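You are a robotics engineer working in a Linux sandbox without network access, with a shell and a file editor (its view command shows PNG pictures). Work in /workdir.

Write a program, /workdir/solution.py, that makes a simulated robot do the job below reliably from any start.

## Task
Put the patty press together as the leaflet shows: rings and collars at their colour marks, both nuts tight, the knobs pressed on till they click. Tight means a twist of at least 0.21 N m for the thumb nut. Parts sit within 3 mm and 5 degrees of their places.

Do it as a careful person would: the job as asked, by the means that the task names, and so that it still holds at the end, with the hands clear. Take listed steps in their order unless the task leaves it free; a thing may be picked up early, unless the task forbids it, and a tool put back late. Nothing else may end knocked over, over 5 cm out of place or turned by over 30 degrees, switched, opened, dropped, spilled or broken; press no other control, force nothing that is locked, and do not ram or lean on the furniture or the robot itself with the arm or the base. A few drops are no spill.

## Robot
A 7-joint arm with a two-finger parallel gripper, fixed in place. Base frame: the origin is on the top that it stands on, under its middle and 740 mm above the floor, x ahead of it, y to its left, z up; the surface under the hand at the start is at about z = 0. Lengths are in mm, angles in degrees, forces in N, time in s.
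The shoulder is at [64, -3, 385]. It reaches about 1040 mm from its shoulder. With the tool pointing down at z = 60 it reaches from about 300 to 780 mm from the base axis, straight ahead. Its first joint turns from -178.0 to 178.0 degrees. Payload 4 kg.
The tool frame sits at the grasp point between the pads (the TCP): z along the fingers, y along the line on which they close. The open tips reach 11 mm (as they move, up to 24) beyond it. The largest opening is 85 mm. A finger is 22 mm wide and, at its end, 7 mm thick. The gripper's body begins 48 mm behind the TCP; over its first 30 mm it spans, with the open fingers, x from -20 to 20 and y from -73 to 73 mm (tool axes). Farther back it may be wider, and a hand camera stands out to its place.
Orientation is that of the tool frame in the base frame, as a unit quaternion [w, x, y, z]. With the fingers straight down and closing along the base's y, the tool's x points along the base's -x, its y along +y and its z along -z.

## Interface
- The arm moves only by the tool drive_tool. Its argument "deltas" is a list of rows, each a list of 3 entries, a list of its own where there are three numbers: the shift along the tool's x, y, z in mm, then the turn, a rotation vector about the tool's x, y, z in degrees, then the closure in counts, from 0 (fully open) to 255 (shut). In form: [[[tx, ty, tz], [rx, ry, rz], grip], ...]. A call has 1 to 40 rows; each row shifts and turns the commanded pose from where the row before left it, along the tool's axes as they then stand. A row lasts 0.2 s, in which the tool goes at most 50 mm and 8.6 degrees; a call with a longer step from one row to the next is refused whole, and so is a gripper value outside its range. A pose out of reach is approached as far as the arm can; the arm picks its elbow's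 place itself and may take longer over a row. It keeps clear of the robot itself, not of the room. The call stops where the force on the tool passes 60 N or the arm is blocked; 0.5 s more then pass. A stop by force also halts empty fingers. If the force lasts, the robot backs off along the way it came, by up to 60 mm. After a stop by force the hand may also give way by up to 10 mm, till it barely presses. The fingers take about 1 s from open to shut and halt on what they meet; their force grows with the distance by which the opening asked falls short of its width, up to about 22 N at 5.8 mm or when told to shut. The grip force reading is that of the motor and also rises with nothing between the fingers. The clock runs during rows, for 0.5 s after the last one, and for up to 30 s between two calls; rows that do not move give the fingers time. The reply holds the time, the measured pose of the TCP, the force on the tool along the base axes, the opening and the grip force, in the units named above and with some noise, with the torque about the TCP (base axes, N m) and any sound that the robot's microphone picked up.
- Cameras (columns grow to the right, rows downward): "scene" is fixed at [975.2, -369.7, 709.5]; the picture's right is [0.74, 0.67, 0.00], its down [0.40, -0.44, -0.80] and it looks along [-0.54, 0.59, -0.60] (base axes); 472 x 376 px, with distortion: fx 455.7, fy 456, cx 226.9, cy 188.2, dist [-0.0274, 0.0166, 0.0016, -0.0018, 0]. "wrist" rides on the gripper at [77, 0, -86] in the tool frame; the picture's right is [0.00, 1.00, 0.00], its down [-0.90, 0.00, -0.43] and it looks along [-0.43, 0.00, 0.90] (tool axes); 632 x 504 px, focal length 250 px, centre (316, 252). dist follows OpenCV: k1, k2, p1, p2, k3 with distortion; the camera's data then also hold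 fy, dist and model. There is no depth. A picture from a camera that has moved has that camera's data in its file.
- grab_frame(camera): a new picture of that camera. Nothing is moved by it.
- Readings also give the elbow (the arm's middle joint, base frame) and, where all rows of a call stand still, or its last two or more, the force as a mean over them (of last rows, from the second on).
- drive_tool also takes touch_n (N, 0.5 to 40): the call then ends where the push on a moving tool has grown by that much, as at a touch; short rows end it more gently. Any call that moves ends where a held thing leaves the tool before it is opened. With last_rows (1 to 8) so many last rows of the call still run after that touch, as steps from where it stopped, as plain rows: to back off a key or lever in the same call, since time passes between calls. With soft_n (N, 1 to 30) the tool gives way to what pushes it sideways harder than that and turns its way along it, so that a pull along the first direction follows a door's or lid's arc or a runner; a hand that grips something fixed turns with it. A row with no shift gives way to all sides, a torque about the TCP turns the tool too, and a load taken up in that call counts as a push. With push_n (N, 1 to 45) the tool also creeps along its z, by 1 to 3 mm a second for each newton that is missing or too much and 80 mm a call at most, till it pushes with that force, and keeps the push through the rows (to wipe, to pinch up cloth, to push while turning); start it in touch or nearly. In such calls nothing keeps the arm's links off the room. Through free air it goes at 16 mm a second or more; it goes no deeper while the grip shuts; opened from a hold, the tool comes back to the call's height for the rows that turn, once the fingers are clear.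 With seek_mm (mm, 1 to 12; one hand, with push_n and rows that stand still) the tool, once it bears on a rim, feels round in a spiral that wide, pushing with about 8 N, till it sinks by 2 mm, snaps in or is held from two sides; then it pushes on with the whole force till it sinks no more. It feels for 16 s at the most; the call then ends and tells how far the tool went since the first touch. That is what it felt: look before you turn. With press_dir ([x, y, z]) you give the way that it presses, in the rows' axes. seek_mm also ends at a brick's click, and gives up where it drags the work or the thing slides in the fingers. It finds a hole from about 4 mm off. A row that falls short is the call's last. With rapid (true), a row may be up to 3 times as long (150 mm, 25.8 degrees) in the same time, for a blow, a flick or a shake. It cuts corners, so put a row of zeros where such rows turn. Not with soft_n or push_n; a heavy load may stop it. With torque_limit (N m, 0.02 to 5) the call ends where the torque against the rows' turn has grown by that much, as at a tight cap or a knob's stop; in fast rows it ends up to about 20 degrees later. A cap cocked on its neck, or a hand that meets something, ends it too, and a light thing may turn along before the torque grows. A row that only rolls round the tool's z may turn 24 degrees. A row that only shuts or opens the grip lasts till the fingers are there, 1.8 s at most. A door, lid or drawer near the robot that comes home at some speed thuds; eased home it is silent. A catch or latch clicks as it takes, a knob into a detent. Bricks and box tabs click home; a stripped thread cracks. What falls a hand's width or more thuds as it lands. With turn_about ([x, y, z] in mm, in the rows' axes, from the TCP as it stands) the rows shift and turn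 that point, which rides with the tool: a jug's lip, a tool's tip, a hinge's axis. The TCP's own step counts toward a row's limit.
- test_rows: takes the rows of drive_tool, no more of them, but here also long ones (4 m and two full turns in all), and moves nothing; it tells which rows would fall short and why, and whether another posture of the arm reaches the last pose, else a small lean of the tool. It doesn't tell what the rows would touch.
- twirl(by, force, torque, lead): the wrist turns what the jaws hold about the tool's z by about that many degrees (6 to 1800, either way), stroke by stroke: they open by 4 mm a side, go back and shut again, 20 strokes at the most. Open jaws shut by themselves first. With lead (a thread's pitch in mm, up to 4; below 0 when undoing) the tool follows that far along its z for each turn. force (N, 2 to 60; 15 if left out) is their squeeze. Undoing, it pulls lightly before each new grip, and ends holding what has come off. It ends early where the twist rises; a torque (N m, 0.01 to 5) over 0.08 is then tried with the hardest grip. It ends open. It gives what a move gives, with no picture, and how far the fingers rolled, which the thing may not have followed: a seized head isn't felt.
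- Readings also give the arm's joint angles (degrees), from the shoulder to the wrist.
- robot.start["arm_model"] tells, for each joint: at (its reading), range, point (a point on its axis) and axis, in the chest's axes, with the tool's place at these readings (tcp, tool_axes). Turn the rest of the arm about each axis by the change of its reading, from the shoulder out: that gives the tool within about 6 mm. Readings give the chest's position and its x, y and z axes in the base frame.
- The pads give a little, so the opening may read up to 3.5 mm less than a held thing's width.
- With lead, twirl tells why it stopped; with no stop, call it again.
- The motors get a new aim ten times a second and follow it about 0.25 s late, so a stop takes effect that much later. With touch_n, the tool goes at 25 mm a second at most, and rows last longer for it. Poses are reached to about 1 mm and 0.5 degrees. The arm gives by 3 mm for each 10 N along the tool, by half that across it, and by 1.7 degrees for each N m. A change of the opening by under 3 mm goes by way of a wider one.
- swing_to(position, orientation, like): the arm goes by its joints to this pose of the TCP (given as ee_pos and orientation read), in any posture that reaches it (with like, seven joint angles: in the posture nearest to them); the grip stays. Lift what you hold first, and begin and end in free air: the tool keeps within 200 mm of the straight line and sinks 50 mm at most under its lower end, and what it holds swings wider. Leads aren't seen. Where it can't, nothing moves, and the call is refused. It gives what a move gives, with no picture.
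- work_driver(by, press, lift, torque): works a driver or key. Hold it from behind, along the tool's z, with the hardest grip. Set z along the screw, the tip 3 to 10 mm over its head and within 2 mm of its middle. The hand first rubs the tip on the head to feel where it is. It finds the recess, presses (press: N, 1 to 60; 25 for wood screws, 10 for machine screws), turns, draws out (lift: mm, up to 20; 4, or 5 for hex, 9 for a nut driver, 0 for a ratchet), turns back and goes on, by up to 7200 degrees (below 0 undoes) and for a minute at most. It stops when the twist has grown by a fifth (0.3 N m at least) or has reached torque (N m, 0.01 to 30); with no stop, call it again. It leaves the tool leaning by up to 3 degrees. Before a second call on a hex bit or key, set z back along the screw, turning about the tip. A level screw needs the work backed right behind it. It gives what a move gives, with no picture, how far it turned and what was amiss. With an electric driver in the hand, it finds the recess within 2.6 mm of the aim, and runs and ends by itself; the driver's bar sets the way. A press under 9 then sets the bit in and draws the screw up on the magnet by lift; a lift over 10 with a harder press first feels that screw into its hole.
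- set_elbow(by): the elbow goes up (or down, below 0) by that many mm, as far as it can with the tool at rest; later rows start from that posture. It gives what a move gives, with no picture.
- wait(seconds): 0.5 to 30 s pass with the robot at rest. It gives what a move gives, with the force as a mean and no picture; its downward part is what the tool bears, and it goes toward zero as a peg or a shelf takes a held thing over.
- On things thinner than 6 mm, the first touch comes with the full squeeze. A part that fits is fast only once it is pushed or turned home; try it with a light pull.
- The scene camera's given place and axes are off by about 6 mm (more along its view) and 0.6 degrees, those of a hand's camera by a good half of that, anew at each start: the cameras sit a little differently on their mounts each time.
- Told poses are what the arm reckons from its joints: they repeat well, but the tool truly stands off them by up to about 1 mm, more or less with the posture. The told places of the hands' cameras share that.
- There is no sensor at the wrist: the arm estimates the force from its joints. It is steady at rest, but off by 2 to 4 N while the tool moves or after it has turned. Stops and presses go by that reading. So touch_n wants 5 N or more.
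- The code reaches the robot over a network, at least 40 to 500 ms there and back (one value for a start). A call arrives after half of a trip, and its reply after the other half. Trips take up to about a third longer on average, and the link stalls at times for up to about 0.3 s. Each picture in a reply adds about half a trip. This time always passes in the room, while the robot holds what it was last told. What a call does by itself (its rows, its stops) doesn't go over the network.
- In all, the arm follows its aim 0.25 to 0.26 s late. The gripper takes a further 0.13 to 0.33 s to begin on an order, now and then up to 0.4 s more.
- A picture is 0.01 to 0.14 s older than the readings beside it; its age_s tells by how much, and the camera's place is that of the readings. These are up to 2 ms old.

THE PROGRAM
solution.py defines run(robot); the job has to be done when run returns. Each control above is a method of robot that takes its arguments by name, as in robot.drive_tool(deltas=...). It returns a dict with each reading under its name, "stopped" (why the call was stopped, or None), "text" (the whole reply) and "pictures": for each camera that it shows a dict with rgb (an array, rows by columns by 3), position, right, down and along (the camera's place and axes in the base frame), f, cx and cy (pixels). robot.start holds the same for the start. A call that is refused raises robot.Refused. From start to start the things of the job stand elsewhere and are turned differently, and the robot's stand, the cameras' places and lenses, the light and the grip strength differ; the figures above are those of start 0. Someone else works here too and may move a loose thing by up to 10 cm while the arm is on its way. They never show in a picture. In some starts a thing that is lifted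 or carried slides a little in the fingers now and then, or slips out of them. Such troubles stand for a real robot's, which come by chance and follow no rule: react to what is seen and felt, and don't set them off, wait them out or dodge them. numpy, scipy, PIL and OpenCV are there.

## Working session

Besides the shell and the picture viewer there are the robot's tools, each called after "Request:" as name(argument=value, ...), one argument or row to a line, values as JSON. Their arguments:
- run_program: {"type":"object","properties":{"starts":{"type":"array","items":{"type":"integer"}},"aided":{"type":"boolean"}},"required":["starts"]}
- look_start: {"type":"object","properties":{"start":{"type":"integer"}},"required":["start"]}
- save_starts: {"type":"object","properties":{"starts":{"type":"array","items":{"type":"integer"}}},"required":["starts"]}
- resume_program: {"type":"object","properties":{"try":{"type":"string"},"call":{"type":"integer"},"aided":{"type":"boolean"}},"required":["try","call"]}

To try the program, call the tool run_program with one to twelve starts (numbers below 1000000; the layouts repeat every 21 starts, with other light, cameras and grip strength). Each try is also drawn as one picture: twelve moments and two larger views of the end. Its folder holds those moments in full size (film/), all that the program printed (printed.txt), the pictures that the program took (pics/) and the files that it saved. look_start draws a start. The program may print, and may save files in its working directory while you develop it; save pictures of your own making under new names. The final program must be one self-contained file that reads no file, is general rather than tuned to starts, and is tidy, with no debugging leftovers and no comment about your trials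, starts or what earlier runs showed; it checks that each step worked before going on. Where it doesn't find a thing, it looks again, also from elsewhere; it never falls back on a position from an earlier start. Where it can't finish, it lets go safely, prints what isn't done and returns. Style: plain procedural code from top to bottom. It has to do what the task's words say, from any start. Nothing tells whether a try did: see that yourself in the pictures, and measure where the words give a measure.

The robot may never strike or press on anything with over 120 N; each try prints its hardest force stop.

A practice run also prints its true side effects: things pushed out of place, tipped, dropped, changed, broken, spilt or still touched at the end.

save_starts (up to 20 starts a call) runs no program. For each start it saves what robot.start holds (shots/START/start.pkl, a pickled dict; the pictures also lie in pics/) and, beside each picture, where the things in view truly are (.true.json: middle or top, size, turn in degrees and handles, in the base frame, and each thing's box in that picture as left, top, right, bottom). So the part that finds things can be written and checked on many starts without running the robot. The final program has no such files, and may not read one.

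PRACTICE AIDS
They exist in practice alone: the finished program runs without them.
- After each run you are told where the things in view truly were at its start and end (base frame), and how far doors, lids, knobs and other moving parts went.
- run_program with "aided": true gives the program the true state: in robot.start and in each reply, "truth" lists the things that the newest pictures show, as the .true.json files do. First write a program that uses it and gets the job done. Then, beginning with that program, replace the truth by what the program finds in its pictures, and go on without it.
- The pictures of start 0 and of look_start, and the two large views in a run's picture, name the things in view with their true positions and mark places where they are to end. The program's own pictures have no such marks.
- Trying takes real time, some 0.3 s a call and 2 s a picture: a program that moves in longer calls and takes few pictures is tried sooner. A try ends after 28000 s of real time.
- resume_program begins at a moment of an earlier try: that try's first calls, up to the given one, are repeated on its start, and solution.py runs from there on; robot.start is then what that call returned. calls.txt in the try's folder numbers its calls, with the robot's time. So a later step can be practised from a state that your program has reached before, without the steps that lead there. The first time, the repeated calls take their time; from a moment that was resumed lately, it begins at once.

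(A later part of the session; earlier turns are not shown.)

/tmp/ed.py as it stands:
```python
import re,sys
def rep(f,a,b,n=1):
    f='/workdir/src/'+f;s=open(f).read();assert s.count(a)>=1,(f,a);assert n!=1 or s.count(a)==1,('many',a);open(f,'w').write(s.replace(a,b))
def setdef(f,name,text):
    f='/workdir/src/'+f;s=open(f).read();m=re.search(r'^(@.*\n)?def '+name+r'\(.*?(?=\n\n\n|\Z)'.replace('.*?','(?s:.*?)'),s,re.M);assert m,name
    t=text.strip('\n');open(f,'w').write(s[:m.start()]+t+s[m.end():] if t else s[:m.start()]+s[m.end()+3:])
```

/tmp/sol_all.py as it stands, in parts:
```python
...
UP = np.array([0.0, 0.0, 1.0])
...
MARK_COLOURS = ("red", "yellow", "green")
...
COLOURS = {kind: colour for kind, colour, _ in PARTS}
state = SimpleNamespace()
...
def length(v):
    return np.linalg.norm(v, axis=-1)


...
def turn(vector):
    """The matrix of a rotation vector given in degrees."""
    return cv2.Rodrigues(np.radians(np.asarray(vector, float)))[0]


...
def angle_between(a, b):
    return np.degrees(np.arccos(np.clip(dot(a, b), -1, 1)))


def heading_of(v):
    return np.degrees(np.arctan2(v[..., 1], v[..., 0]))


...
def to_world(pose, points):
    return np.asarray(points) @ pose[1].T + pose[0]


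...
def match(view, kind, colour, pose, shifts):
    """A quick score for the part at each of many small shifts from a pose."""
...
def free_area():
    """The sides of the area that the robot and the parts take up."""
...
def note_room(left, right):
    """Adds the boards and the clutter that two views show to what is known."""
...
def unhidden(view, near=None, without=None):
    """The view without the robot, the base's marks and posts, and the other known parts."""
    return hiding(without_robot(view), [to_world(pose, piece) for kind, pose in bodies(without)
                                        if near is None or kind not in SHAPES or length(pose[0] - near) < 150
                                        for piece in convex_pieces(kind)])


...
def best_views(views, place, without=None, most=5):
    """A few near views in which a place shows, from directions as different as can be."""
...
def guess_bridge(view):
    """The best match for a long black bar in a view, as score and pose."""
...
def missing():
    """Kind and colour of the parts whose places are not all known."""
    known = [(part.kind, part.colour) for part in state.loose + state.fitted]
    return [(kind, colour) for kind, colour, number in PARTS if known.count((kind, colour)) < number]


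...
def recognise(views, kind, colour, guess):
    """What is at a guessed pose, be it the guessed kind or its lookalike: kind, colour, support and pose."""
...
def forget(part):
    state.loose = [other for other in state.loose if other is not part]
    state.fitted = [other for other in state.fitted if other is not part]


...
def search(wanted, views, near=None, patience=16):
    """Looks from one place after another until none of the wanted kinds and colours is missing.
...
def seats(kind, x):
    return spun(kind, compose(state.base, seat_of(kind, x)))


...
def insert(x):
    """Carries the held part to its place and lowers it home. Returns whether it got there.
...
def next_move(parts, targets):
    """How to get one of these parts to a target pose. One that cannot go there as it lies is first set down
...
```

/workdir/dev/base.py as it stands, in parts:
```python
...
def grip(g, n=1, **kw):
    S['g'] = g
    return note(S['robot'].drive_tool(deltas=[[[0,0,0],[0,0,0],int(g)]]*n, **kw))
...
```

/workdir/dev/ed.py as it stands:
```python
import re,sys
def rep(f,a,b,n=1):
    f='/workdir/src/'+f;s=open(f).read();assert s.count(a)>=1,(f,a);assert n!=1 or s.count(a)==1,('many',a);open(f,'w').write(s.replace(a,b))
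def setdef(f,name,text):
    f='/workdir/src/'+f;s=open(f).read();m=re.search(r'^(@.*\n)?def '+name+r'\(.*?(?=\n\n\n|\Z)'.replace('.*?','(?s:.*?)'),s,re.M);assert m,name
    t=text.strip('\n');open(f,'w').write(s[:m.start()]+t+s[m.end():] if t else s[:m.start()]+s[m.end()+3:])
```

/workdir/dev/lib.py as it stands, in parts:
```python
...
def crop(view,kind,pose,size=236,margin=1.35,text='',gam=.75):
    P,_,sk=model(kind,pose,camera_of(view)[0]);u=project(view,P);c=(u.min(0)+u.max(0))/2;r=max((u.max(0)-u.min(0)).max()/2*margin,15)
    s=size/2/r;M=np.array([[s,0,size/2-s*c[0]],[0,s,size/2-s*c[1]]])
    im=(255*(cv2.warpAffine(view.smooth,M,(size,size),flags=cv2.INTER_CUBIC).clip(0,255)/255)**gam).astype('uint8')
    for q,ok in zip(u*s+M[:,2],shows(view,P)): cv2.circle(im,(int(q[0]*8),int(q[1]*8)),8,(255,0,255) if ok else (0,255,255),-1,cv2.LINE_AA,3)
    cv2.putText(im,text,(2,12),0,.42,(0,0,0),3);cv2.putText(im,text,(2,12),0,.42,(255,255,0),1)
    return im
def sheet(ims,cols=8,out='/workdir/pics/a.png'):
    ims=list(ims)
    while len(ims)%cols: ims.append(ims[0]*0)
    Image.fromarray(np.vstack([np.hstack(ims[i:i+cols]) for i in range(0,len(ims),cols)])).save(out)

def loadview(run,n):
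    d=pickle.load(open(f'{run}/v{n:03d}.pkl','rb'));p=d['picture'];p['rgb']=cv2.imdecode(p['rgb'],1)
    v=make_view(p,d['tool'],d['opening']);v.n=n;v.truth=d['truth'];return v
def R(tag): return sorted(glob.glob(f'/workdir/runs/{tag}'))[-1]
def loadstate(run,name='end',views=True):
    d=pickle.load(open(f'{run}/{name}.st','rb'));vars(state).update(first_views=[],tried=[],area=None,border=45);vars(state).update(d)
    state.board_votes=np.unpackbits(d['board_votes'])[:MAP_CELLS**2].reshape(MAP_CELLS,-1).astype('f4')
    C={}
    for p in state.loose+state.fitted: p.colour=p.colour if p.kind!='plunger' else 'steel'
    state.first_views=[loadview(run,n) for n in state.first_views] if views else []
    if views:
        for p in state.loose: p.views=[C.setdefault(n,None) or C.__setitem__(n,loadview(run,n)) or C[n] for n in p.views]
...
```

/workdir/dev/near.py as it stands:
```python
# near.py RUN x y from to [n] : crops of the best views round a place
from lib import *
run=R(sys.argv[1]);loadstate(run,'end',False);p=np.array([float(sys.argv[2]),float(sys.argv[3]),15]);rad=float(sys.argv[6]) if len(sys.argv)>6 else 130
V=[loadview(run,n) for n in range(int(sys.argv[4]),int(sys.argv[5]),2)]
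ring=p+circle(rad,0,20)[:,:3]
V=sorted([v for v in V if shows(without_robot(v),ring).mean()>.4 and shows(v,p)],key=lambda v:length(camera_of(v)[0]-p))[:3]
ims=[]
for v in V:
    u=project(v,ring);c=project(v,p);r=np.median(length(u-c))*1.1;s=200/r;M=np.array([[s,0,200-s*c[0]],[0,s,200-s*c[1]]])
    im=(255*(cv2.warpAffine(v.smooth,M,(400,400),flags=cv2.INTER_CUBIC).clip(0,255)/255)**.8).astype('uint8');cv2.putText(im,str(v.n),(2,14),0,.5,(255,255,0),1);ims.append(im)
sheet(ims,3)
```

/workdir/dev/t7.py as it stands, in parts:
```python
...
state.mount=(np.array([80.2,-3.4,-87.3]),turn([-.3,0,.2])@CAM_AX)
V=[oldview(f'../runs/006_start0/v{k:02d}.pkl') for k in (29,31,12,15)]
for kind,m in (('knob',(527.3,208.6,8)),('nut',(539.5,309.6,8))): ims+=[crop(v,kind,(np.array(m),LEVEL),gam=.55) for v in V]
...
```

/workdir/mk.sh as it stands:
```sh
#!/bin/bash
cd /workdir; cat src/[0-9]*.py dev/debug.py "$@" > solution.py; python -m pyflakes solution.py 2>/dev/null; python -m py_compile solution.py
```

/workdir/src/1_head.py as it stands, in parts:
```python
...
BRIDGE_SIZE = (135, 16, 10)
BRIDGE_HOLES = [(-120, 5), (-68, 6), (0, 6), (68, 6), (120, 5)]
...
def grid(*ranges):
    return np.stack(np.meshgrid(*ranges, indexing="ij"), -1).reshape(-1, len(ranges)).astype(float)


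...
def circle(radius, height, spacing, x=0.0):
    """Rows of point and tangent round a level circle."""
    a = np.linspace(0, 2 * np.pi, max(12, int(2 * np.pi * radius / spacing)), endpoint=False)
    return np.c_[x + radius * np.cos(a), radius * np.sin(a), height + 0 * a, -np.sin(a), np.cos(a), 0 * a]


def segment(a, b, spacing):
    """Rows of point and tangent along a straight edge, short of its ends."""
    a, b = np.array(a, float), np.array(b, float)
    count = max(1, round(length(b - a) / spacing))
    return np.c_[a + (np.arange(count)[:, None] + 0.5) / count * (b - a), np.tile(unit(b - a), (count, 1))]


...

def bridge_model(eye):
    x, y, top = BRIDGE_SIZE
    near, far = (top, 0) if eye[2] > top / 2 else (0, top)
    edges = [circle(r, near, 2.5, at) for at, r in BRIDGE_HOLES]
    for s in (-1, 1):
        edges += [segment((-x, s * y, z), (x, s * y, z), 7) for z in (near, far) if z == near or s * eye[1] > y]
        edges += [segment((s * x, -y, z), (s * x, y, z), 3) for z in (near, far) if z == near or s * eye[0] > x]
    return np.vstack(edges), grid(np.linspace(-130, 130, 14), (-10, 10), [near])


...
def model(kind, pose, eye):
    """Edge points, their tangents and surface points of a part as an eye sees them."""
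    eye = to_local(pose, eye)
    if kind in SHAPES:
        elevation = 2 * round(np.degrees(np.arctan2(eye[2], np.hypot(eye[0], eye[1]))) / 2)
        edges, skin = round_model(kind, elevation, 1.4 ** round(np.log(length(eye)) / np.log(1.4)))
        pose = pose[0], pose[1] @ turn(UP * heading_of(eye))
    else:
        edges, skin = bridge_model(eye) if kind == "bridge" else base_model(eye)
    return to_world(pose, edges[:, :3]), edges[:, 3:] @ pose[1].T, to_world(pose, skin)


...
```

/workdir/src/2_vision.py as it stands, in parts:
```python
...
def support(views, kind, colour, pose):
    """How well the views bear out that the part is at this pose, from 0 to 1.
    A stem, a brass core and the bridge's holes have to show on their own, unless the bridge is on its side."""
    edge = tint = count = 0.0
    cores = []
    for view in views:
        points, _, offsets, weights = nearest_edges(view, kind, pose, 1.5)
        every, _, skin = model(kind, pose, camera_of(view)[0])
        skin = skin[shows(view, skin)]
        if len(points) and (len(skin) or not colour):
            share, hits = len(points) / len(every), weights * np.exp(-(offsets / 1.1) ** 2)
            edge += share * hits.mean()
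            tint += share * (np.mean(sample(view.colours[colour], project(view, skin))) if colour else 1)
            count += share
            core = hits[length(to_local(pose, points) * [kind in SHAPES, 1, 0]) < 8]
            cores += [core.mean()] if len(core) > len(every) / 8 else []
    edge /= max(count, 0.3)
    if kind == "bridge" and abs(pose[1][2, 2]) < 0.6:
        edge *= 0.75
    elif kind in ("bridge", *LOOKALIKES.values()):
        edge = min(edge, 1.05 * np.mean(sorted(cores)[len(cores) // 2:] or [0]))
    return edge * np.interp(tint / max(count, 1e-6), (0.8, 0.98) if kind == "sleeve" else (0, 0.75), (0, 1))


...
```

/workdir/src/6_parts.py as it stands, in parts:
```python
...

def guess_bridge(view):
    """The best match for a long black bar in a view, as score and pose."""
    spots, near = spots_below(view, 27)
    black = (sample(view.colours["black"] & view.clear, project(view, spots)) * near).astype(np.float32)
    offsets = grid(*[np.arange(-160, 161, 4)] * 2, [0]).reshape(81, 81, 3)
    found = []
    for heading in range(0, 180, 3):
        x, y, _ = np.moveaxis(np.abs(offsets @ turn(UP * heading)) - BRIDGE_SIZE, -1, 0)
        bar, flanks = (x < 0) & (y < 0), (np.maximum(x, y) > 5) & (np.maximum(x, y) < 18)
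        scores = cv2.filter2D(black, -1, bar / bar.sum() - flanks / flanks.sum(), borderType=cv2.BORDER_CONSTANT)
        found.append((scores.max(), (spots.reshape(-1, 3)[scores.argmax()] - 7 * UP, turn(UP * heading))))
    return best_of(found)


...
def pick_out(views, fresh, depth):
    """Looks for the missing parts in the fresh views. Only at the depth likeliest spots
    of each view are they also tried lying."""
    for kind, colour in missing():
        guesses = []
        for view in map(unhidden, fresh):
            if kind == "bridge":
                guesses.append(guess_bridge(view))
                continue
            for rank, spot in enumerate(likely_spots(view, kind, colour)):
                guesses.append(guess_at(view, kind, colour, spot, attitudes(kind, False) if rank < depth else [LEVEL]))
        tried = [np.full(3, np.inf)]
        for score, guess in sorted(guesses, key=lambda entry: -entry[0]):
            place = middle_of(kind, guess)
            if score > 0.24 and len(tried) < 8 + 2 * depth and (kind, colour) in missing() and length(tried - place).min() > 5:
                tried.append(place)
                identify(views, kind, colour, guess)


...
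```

```bash
cd /workdir/dev && cat t15.py t16.py t17.py; ls ../runs/018_start105/*.st ../runs/018_start111/*.st ../runs/019_start105/*.st ../runs/019_start117/*.st | xargs -n1 | sed 's#../runs/##' | tr '\n' ' '; for r in 018_start105 018_start111 019_start105 019_start117; do tail -1 ../runs/$r/printed.txt | cut -c1-600; done
```

```text
from lib import *
ims=[]
for s,c in ((4,(-33,237,14)),(6,(-101,209,14)),(8,(-81,228,14))):
    r=R(f'01[56]_start{s}');loadstate(r,'re',views=False);V=allviews(r,27);c=np.array(c,float)
    W=sorted([v for v in V[::2] if shows(v,c)],key=lambda v:length(camera_of(v)[0]-c))[:2]
    for v in W:
        im=(255*(v.smooth/255)**.6).astype('uint8');print(s,v.n,camera_of(v)[0])
        P=box_points(*STAND,8);P=P[((np.isclose(P,STAND[0])|np.isclose(P,STAND[1])).sum(1)>1)]
        P=np.vstack([P]+[circle(POLE_RADIUS,z,8)[:,:3]+np.r_[POLE,0] for z in (102,200)])
        for q in project(v,P): cv2.circle(im,(int(q[0]),int(q[1])),1,(255,0,255),-1)
        ims.append(im)
sheet(ims,2)
from lib import *
from scipy.optimize import minimize
def edges(p,eye):
    x0,x1,y1,z0,z1,px,py,pr=p;E=[segment((x0+70,y1,z1),(x1,y1,z1),5),segment((x1,0,z1),(x1,y1,z1),5),segment((x0,0,z1),(x0,110,z1),5)]
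    if eye[1]>y1: E+=[segment((x0,y1,z0),(x1,y1,z0),5),segment((x0,y1,z0),(x0,y1,z1),2),segment((x1,y1,z0),(x1,y1,z1),2)]
    if eye[0]>x1: E+=[segment((x1,0,z0),(x1,y1,z0),5)]
    for s in(-1,1):
        f=np.array([px,py,0])+pr*s*unit(np.cross(UP,eye-[px,py,0]));E.append(segment(f+130*UP,f+400*UP,8))
    return np.vstack(E)
for s in map(int,sys.argv[1:]):
    r=R(f'01[56]_start{s}');loadstate(r,'re',views=False);V=allviews(r,41)[::2]
    def cost(p,sig):
        t=0
        for v in V:
            E=edges(p,camera_of(v)[0]);E=E[shows(v,E[:,:3])]
            if len(E)==0: continue
            px,n=outline_pixels(v,E[:,:3],E[:,3:]);w=np.c_[n[:,0]**2-n[:,1]**2,2*n[:,0]*n[:,1]]
            t+=(sample(v.f[sig],px)*w).sum()
        return -t
    for v in V: v.f={k:cv2.GaussianBlur(v.field,(0,0),k) for k in (4,1)}
    p=np.array([-90,120,210,65,100,-55,160,30.])
    for sig in(4,4,1,1):
        for i in range(8):
            d=np.arange(-3,3.1,.5)*sig;c=[cost(p+np.eye(8)[i]*x,sig) for x in d];p[i]+=d[np.argmin(c)]
    print(s,p)
from lib import *
s=15;r=R(f'01[56]_start{s}');loadstate(r,'re',views=False);V=allviews(r,27);c=np.array([-267,381,8.])
for v in V:
    if shows(v,c):
        u=unhidden(v);S=likely_spots(u,'plunger','pale');k=[i for i,x in enumerate(S) if length((x-c)[:2])<30]
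        print(v.n,round(length(camera_of(v)[0]-c)),k,len(S),guess_at(u,'plunger','pale',c+[0,0,7],[LEVEL])[0],guess_at(u,'disc','pale',c+[0,0,7],[LEVEL])[0],sample(v.colours['pale'],project(v,c+grid((-10,10),(-10,10),[0]))))
print(recognise(best_views(V,c),'plunger','pale',(c*[1,1,0],LEVEL)))
018_start105/c116.st 018_start105/c133.st 018_start105/c150.st 018_start105/c180.st 018_start105/c203.st 018_start105/c26.st 018_start105/c43.st 018_start105/c81.st 018_start105/c99.st 018_start105/end.st 018_start111/c32.st 018_start111/c49.st 018_start111/end.st 019_start105/c115.st 019_start105/c132.st 019_start105/c168.st 019_start105/c185.st 019_start105/c202.st 019_start105/c221.st 019_start105/c258.st 019_start105/c332.st 019_start105/c44.st 019_start105/c61.st 019_start105/c80.st 019_start105/c98.st 019_start105/end.st 019_start117/c104.st 019_start117/c121.st 019_start117/c140.st 019_start117/c159.st 019_start117/c177.st 019_start117/c250.st 019_start117/c26.st 019_start117/c43.st 019_start117/c76.st 019_start117/end.st 8 fitted; cpu 221 | search4@26; slid disc [-7.4  0.1 -2.9]@55; insertfail@55; setdown True@59; search0@64; pickfail plunger@158; search0@163; pickfail plunger@182; search0@186; insertfail@214; search32['plunger']@290; search32['plunger']@362
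1 fitted; cpu 192 | search6@32; travelfail@59; insertfail@59; search0@65; insertfail@103; setdown True@108; search0@113; insertfail@149; setdown True@154; search0@159; insertfail@195; setdown True@200; search0@205; insertfail@241; setdown True@246; search0@251; insertfail@287; setdown True@292; search0@297; insertfail@333; setdown True@338; search0@343; insertfail@355; search32@436; insertfail@452; setdown True@457; search0@462; insertfail@476; setdown True@481; search0@486; insertfail@499; setdown True@504; search0@509; insertfail@522; setdown True@527; search0@532
11 fitted; cpu 153 | search12@44; slid ring [ 0.8 -0.   6.9]@108; DROP ring@142; insertfail@142; search2@151; slid plunger [0.1 0.1 1.7]@195; slid plunger [0.1 0.2 1.6]@214; DROP sleeve@231; insertfail@231; search2@240; setdown True@271; search0@276; travelfail@286; insertfail@287; search2@296; setdown True@309; search0@314; DROP bridge@342; insertfail@342; search32['bridge']@419; search32['bridge']@498
8 fitted; cpu 283 | search4@26; DROP disc@53; insertfail@53; search0@59; pickfail disc@81; search0@86; DROP plunger@188; insertfail@188; search0@194; pickfail plunger@197; search0@201; travelfail@211; setdown False@211; search0@216; setdown True@228; search0@233; pickfail plunger@255; search0@260; pickfail plunger@266; search0@271; pickfail plunger@276; search0@281; pickfail plunger@286; search0@291; pickfail plunger@296; search4@309; nomove@309; search2@318; nomove@318; search2@327; pickfail plunger@332; search0@337; pickfail plunger@342; search0@347; nomove@347; search2@356; nomove@356; sear
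```

```bash
cd /workdir/dev && cat > replay.py <<'E'
# replay.py RUN CALL kind : replays the search that follows that call
from lib import *
import lib,re
run=R(sys.argv[1]);call=int(sys.argv[2]);kind=sys.argv[3]
L=[(int(re.match(r'\d+/(\d+)',l).group(1)),l) for l in open(run+'/log.txt') if re.match(r'\d+/\d+',l)]
sts=sorted(int(f.split('/c')[-1][:-3]) for f in glob.glob(run+'/c*.st'));st=max(s for s in sts if s<=call)
loadstate(run,f'c{st}')
looks=[(c,int(l.split()[-1])) for c,l in L if ' look ' in l]
if not state.first_views: state.first_views=[loadview(run,n) for c,n in looks if c<=sts[0]][1:]
for c,l in L:
    if st<=c<=call and ' pick '+kind in l:
        p=np.array(re.search(r'\[(.*?)\]',l).group(1).split(),float)
        for q in state.loose:
            if q.kind==kind and length(q.pose[0]-p)<15: forget(q)
for p in state.loose: p.colour=COLOURS[p.kind] if p.colour not in MARK_COLOURS else p.colour
ns=[n for c,n in looks if c>call];V=[loadview(run,n) for n in ns[:12]]
while not 30<length(V[0].tool[0]-V[1].tool[0])<45: V.pop(0)
class Done(Exception): pass
n=[0]
def look_twice():
    if n[0]+2>len(V) or not 30<length(V[n[0]].tool[0]-V[n[0]+1].tool[0])<45: raise Done
    n[0]+=2;note_room(*V[n[0]-2:n[0]]);return V[n[0]-2:n[0]]
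lib.travel=lib.best_lookout=lambda *a:None;lib.look_twice=look_twice
old=[id(p) for p in state.loose];keep=list(state.loose);t=time.time();print('missing',missing(),'views',[v.n for v in V])
try: search(missing(),look_twice(),V[0].tool[0])
except Done: print('ran out')
print(n,f'{time.time()-t:.0f}s',missing());ims=[]
for p in state.loose:
    if id(p) not in old:
        print(p.kind,p.pose[0],angle_between(p.pose[1][:,2],UP).round(1),round(p.score,2));ims+=[crop(v,p.kind,p.pose,text=str(v.n)) for v in p.views[:4]]
        if len(sys.argv)>4:
            state.area=free_area();m=next_move([p],seats(p.kind,0));print(m and (m.cost,m.grip.lean,m.grip.width,angle_between(m.targets[1][0][:,2],UP)))
if ims: sheet(ims,4)
E
export OMP_NUM_THREADS=1; (python replay.py 018_start105 214 plunger p; python replay.py 018_start111 59 disc p) > /tmp/o1 2>&1 & (python replay.py 019_start117 188 plunger p; python replay.py 019_start105 342 bridge p) > /tmp/o2 2>&1; wait; cat /tmp/o1 /tmp/o2
```

```text
missing [('plunger', 'steel')] views [78, 79, 80, 81, 82, 83, 84, 85, 86, 87, 88, 89]
[8] 9s []
plunger [ -3.38 309.61  28.84] 104.6 0.57
(np.float64(47.28249730044725), 90, 10, np.float64(40.00000000000001))
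missing [('disc', 'pale')] views [24, 25, 26, 27, 28, 29, 30, 31, 32, 33, 34, 35]
[2] 2s []
disc [-281.32  214.89   11.  ] 180.0 0.68
(np.float64(68.99085404630267), 125, 46, np.float64(82.0))
missing [('plunger', 'steel')] views [67, 68, 69, 70, 71, 72, 73, 74, 75, 76, 77, 78]
[2] 3s []
plunger [ 60.06 298.03  36.85] 111.6 0.66
(np.float64(75.0281701157227), 115, 10, np.float64(59.99999999999999))
missing [('bridge', 'black')] views [121, 122, 123, 124, 125, 126, 127, 128, 129, 130, 131, 132]
ran out
[12] 29s [('bridge', 'black')]
nut [530.48 310.95   8.  ] 0.0 0.56
(np.float64(3.6493143285630603), 0, 29.3, np.float64(0.0020136182215533057))
knob [418.93 282.64   7.45] 59.5 0.73
(np.float64(23.05637639244166), 24, 30.5, np.float64(0.0020136182215533057))
knob [596.4  234.38  23.99] 94.3 0.64
(np.float64(31.855341581268462), 45, 30.5, np.float64(0.0))
```

```bash
cd /workdir/dev && python near.py 019_start105 536 260 121 150 170
```

```text
(no output)
```

View /workdir/pics/a.png

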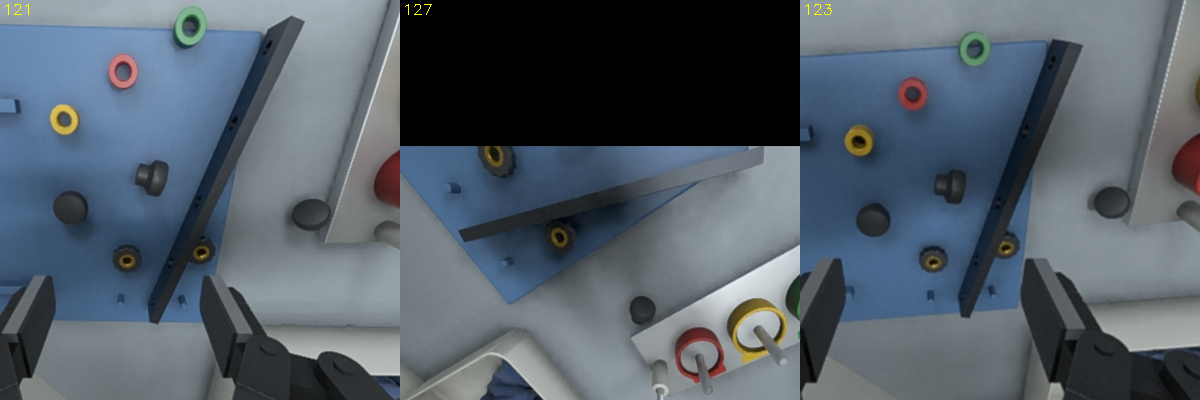

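```bash
cd /workdir/dev && cat > t19.py <<'E'
from lib import *
r=R('019_start105');loadstate(r,'c332');V=[loadview(r,n) for n in range(121,133)];state.first_views=V[:1]
state.loose=[p for p in state.loose if p.kind!='bridge'];ims=[]
for v in V[::2]:
    sc,g=guess_bridge(unhidden(v))
    W=best_views(V,to_world(g,UP*8));t=time.time();x=recognise(W,'bridge','black',g) if len(W)>1 else None
    print(v.n,round(sc,2),g[0],heading_of(g[1][:,0]).round(),[w.n for w in W],x and (round(x[2],2),x[3][0],x[3][1][:,0],angle_between(x[3][1][:,2],UP).round(1)),time.time()-t)
    ims.append(crop(W[0],'bridge',x[3],400,1.1))
sheet(ims,3)
E
python t19.py
```

```text
121 0.36 [538.39 259.18  20.  ] 72.0 [122, 128, 121, 125, 124] (np.float64(0.24), array([531.28, 261.34,  25.05]), array([ 0.28,  0.96, -0.01]), np.float64(90.2)) 3.0779545307159424
123 0.54 [947.49 280.57  20.  ] 57.0 [123] None 5.602836608886719e-05Traceback (most recent call last):
  File "/workdir/dev/t19.py", line 8, in <module>
    ims.append(crop(W[0],'bridge',x[3],400,1.1))
                                  ~^^^
TypeError: 'NoneType' object is not subscriptable
```

View /workdir/pics/a.png

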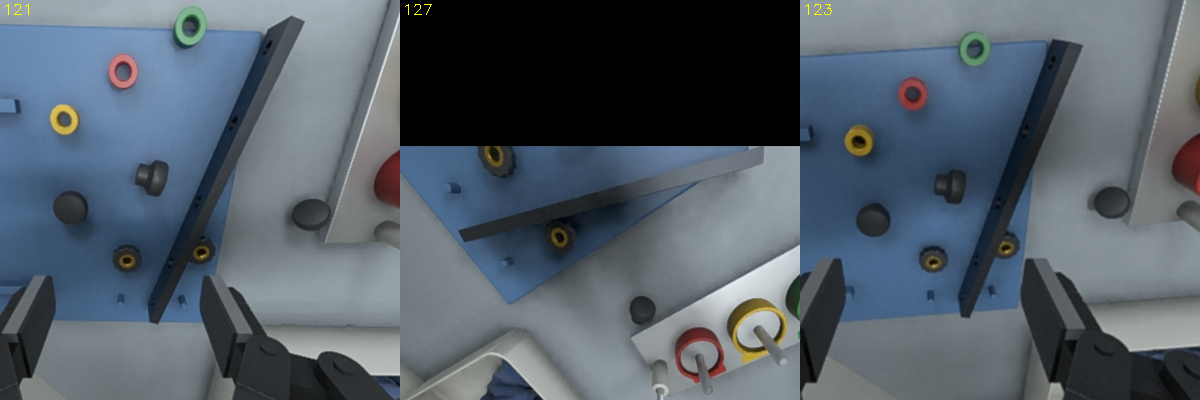

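```bash
cd /workdir/dev && cat > /tmp/e.py <<'E'
import sys;sys.path.insert(0,'/workdir/dev')
from ed import *
setdef('1_head.py','bridge_model','''
def bridge_model(eye, on_side):
    x, y, top = BRIDGE_SIZE
    near, far = (top, 0) if eye[2] > top / 2 else (0, top)
    edges = [] if on_side else [circle(r, near, 2.5, at) for at, r in BRIDGE_HOLES]
    for s in (-1, 1):
        edges += [segment((-x, s * y, z), (x, s * y, z), 7) for z in (near, far) if z == near or s * eye[1] > y]
        edges += [segment((s * x, -y, z), (s * x, y, z), 3) for z in (near, far) if z == near or s * eye[0] > x]
        if on_side:
            edges.append(segment((s * x, np.sign(eye[1]) * y, 0), (s * x, np.sign(eye[1]) * y, top), 2))
    upper = ([np.sign(eye[1]) * y], (3, 7)) if on_side else ((-10, 10), [near])
    return np.vstack(edges), grid(np.linspace(-130, 130, 14), *upper)
''')
rep('1_head.py','''bridge_model(eye) if kind''','''bridge_model(eye, abs(pose[1][2, 2]) < 0.5) if kind''')
rep('2_vision.py','''    if kind == "bridge" and abs(pose[1][2, 2]) < 0.6:
        edge *= 0.75''','''    if kind == "bridge" and abs(pose[1][2, 2]) < 0.5:
        edge *= 0.75''')
E
python /tmp/e.py; sed -i 's/^    ims.append/    if x: ims.append/' t19.py; python t19.py
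```

```text
121 0.36 [538.39 259.18  20.  ] 72.0 [122, 128, 121, 125, 124] (np.float64(0.58), array([531.19, 261.32,  24.64]), array([ 0.28,  0.96, -0.01]), np.float64(90.2)) 2.541067123413086
123 0.54 [947.49 280.57  20.  ] 57.0 [123] None 4.76837158203125e-05
125 0.42 [548.82 415.27  20.  ] 6.0 [122, 128, 121, 127, 123] (np.float64(0.01), array([525.54, 416.41,  12.09]), array([1.  , 0.01, 0.02]), np.float64(26.7)) 3.1200811862945557
127 0.37 [91.7  50.58 20.  ] 96.0 [127, 128] (np.float64(0.19), array([97.15, 79.37, -0.  ]), array([-0.08,  1.  ,  0.  ]), np.float64(0.0)) 2.463742971420288
129 0.43 [ 492.68 -195.32   20.  ] 24.0 [132, 129, 126, 131, 130] (np.float64(0.06), array([ 491.06, -182.72,   25.31]), array([0.94, 0.34, 0.01]), np.float64(23.0)) 2.967430591583252
131 0.7 [109.96  31.17  20.  ] 90.0 [131, 127, 128] (np.float64(0.29), array([121.54,  40.32,  12.7 ]), array([0.01, 1.  , 0.05]), np.float64(29.7)) 2.0841550827026367
```

View /workdir/pics/a.png

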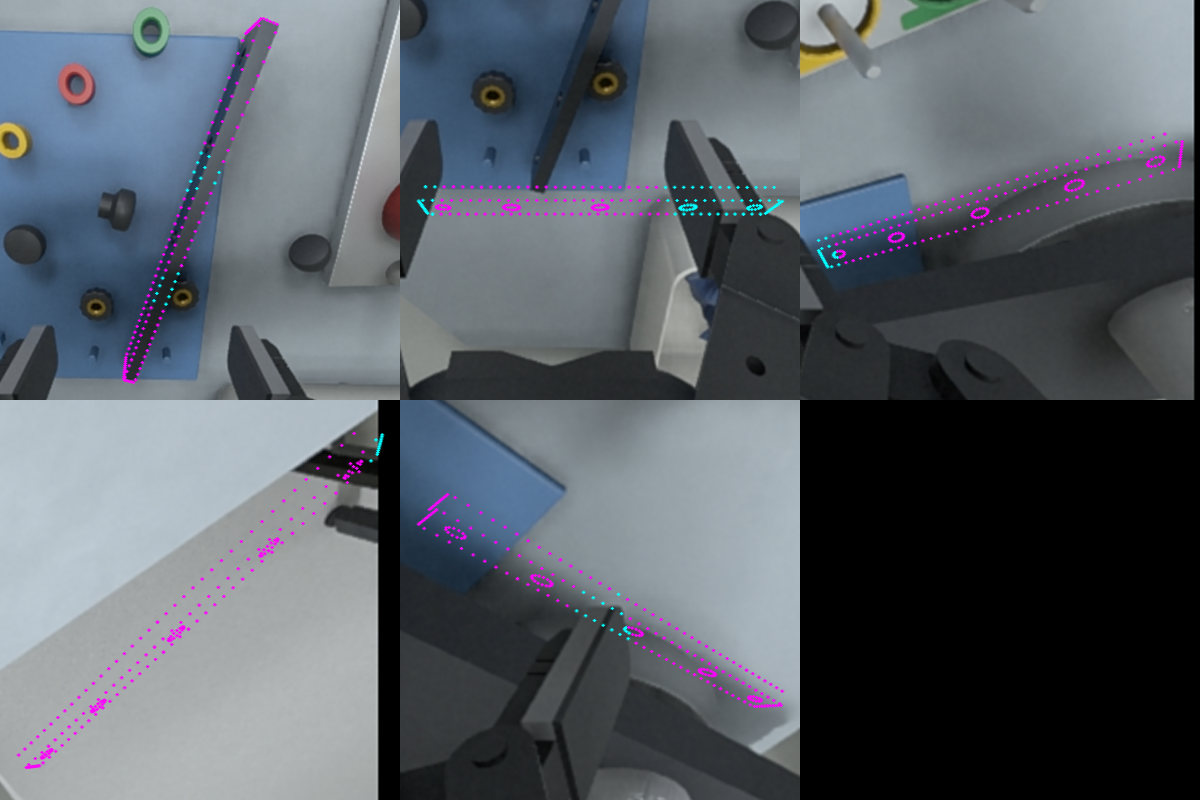

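```bash
cd /workdir/dev && cat > /tmp/e.py <<'E'
import sys;sys.path.insert(0,'/workdir/dev')
from ed import *
rep('6_parts.py','def guess_bridge(view):','def guess_bridge(view, half_width):')
rep('6_parts.py','np.abs(offsets @ turn(UP * heading)) - BRIDGE_SIZE, -1, 0)','np.abs(offsets @ turn(UP * heading)) - [BRIDGE_SIZE[0], half_width, 0], -1, 0)')
rep('6_parts.py','guesses.append(guess_bridge(view))','guesses += [guess_bridge(view, half_width) for half_width in (16, 8)[:1 + (depth > 4)]]')
E
python /tmp/e.py; python replay.py 019_start105 342 bridge p; cd ..; ./mk.sh
```

```text
missing [('bridge', 'black')] views [121, 122, 123, 124, 125, 126, 127, 128, 129, 130, 131, 132]
[2] 8s []
bridge [530.46 260.69  23.32] 89.9 0.63
(np.float64(49.826602362387774), 90, 10, np.float64(59.99999999999999))
nut [530.24 310.71   8.  ] 0.0 0.71
(np.float64(9.593129830154345), 0, 29.3, np.float64(0.0020136182215533057))
knob [418.2  282.38   8.17] 61.5 0.77
(np.float64(23.46164729241717), 24, 30.5, np.float64(0.0020136182215533057))
knob [596.37 234.45  23.57] 97.2 0.64
(np.float64(40.02360796716301), 55, 30.5, np.float64(0.0))
```

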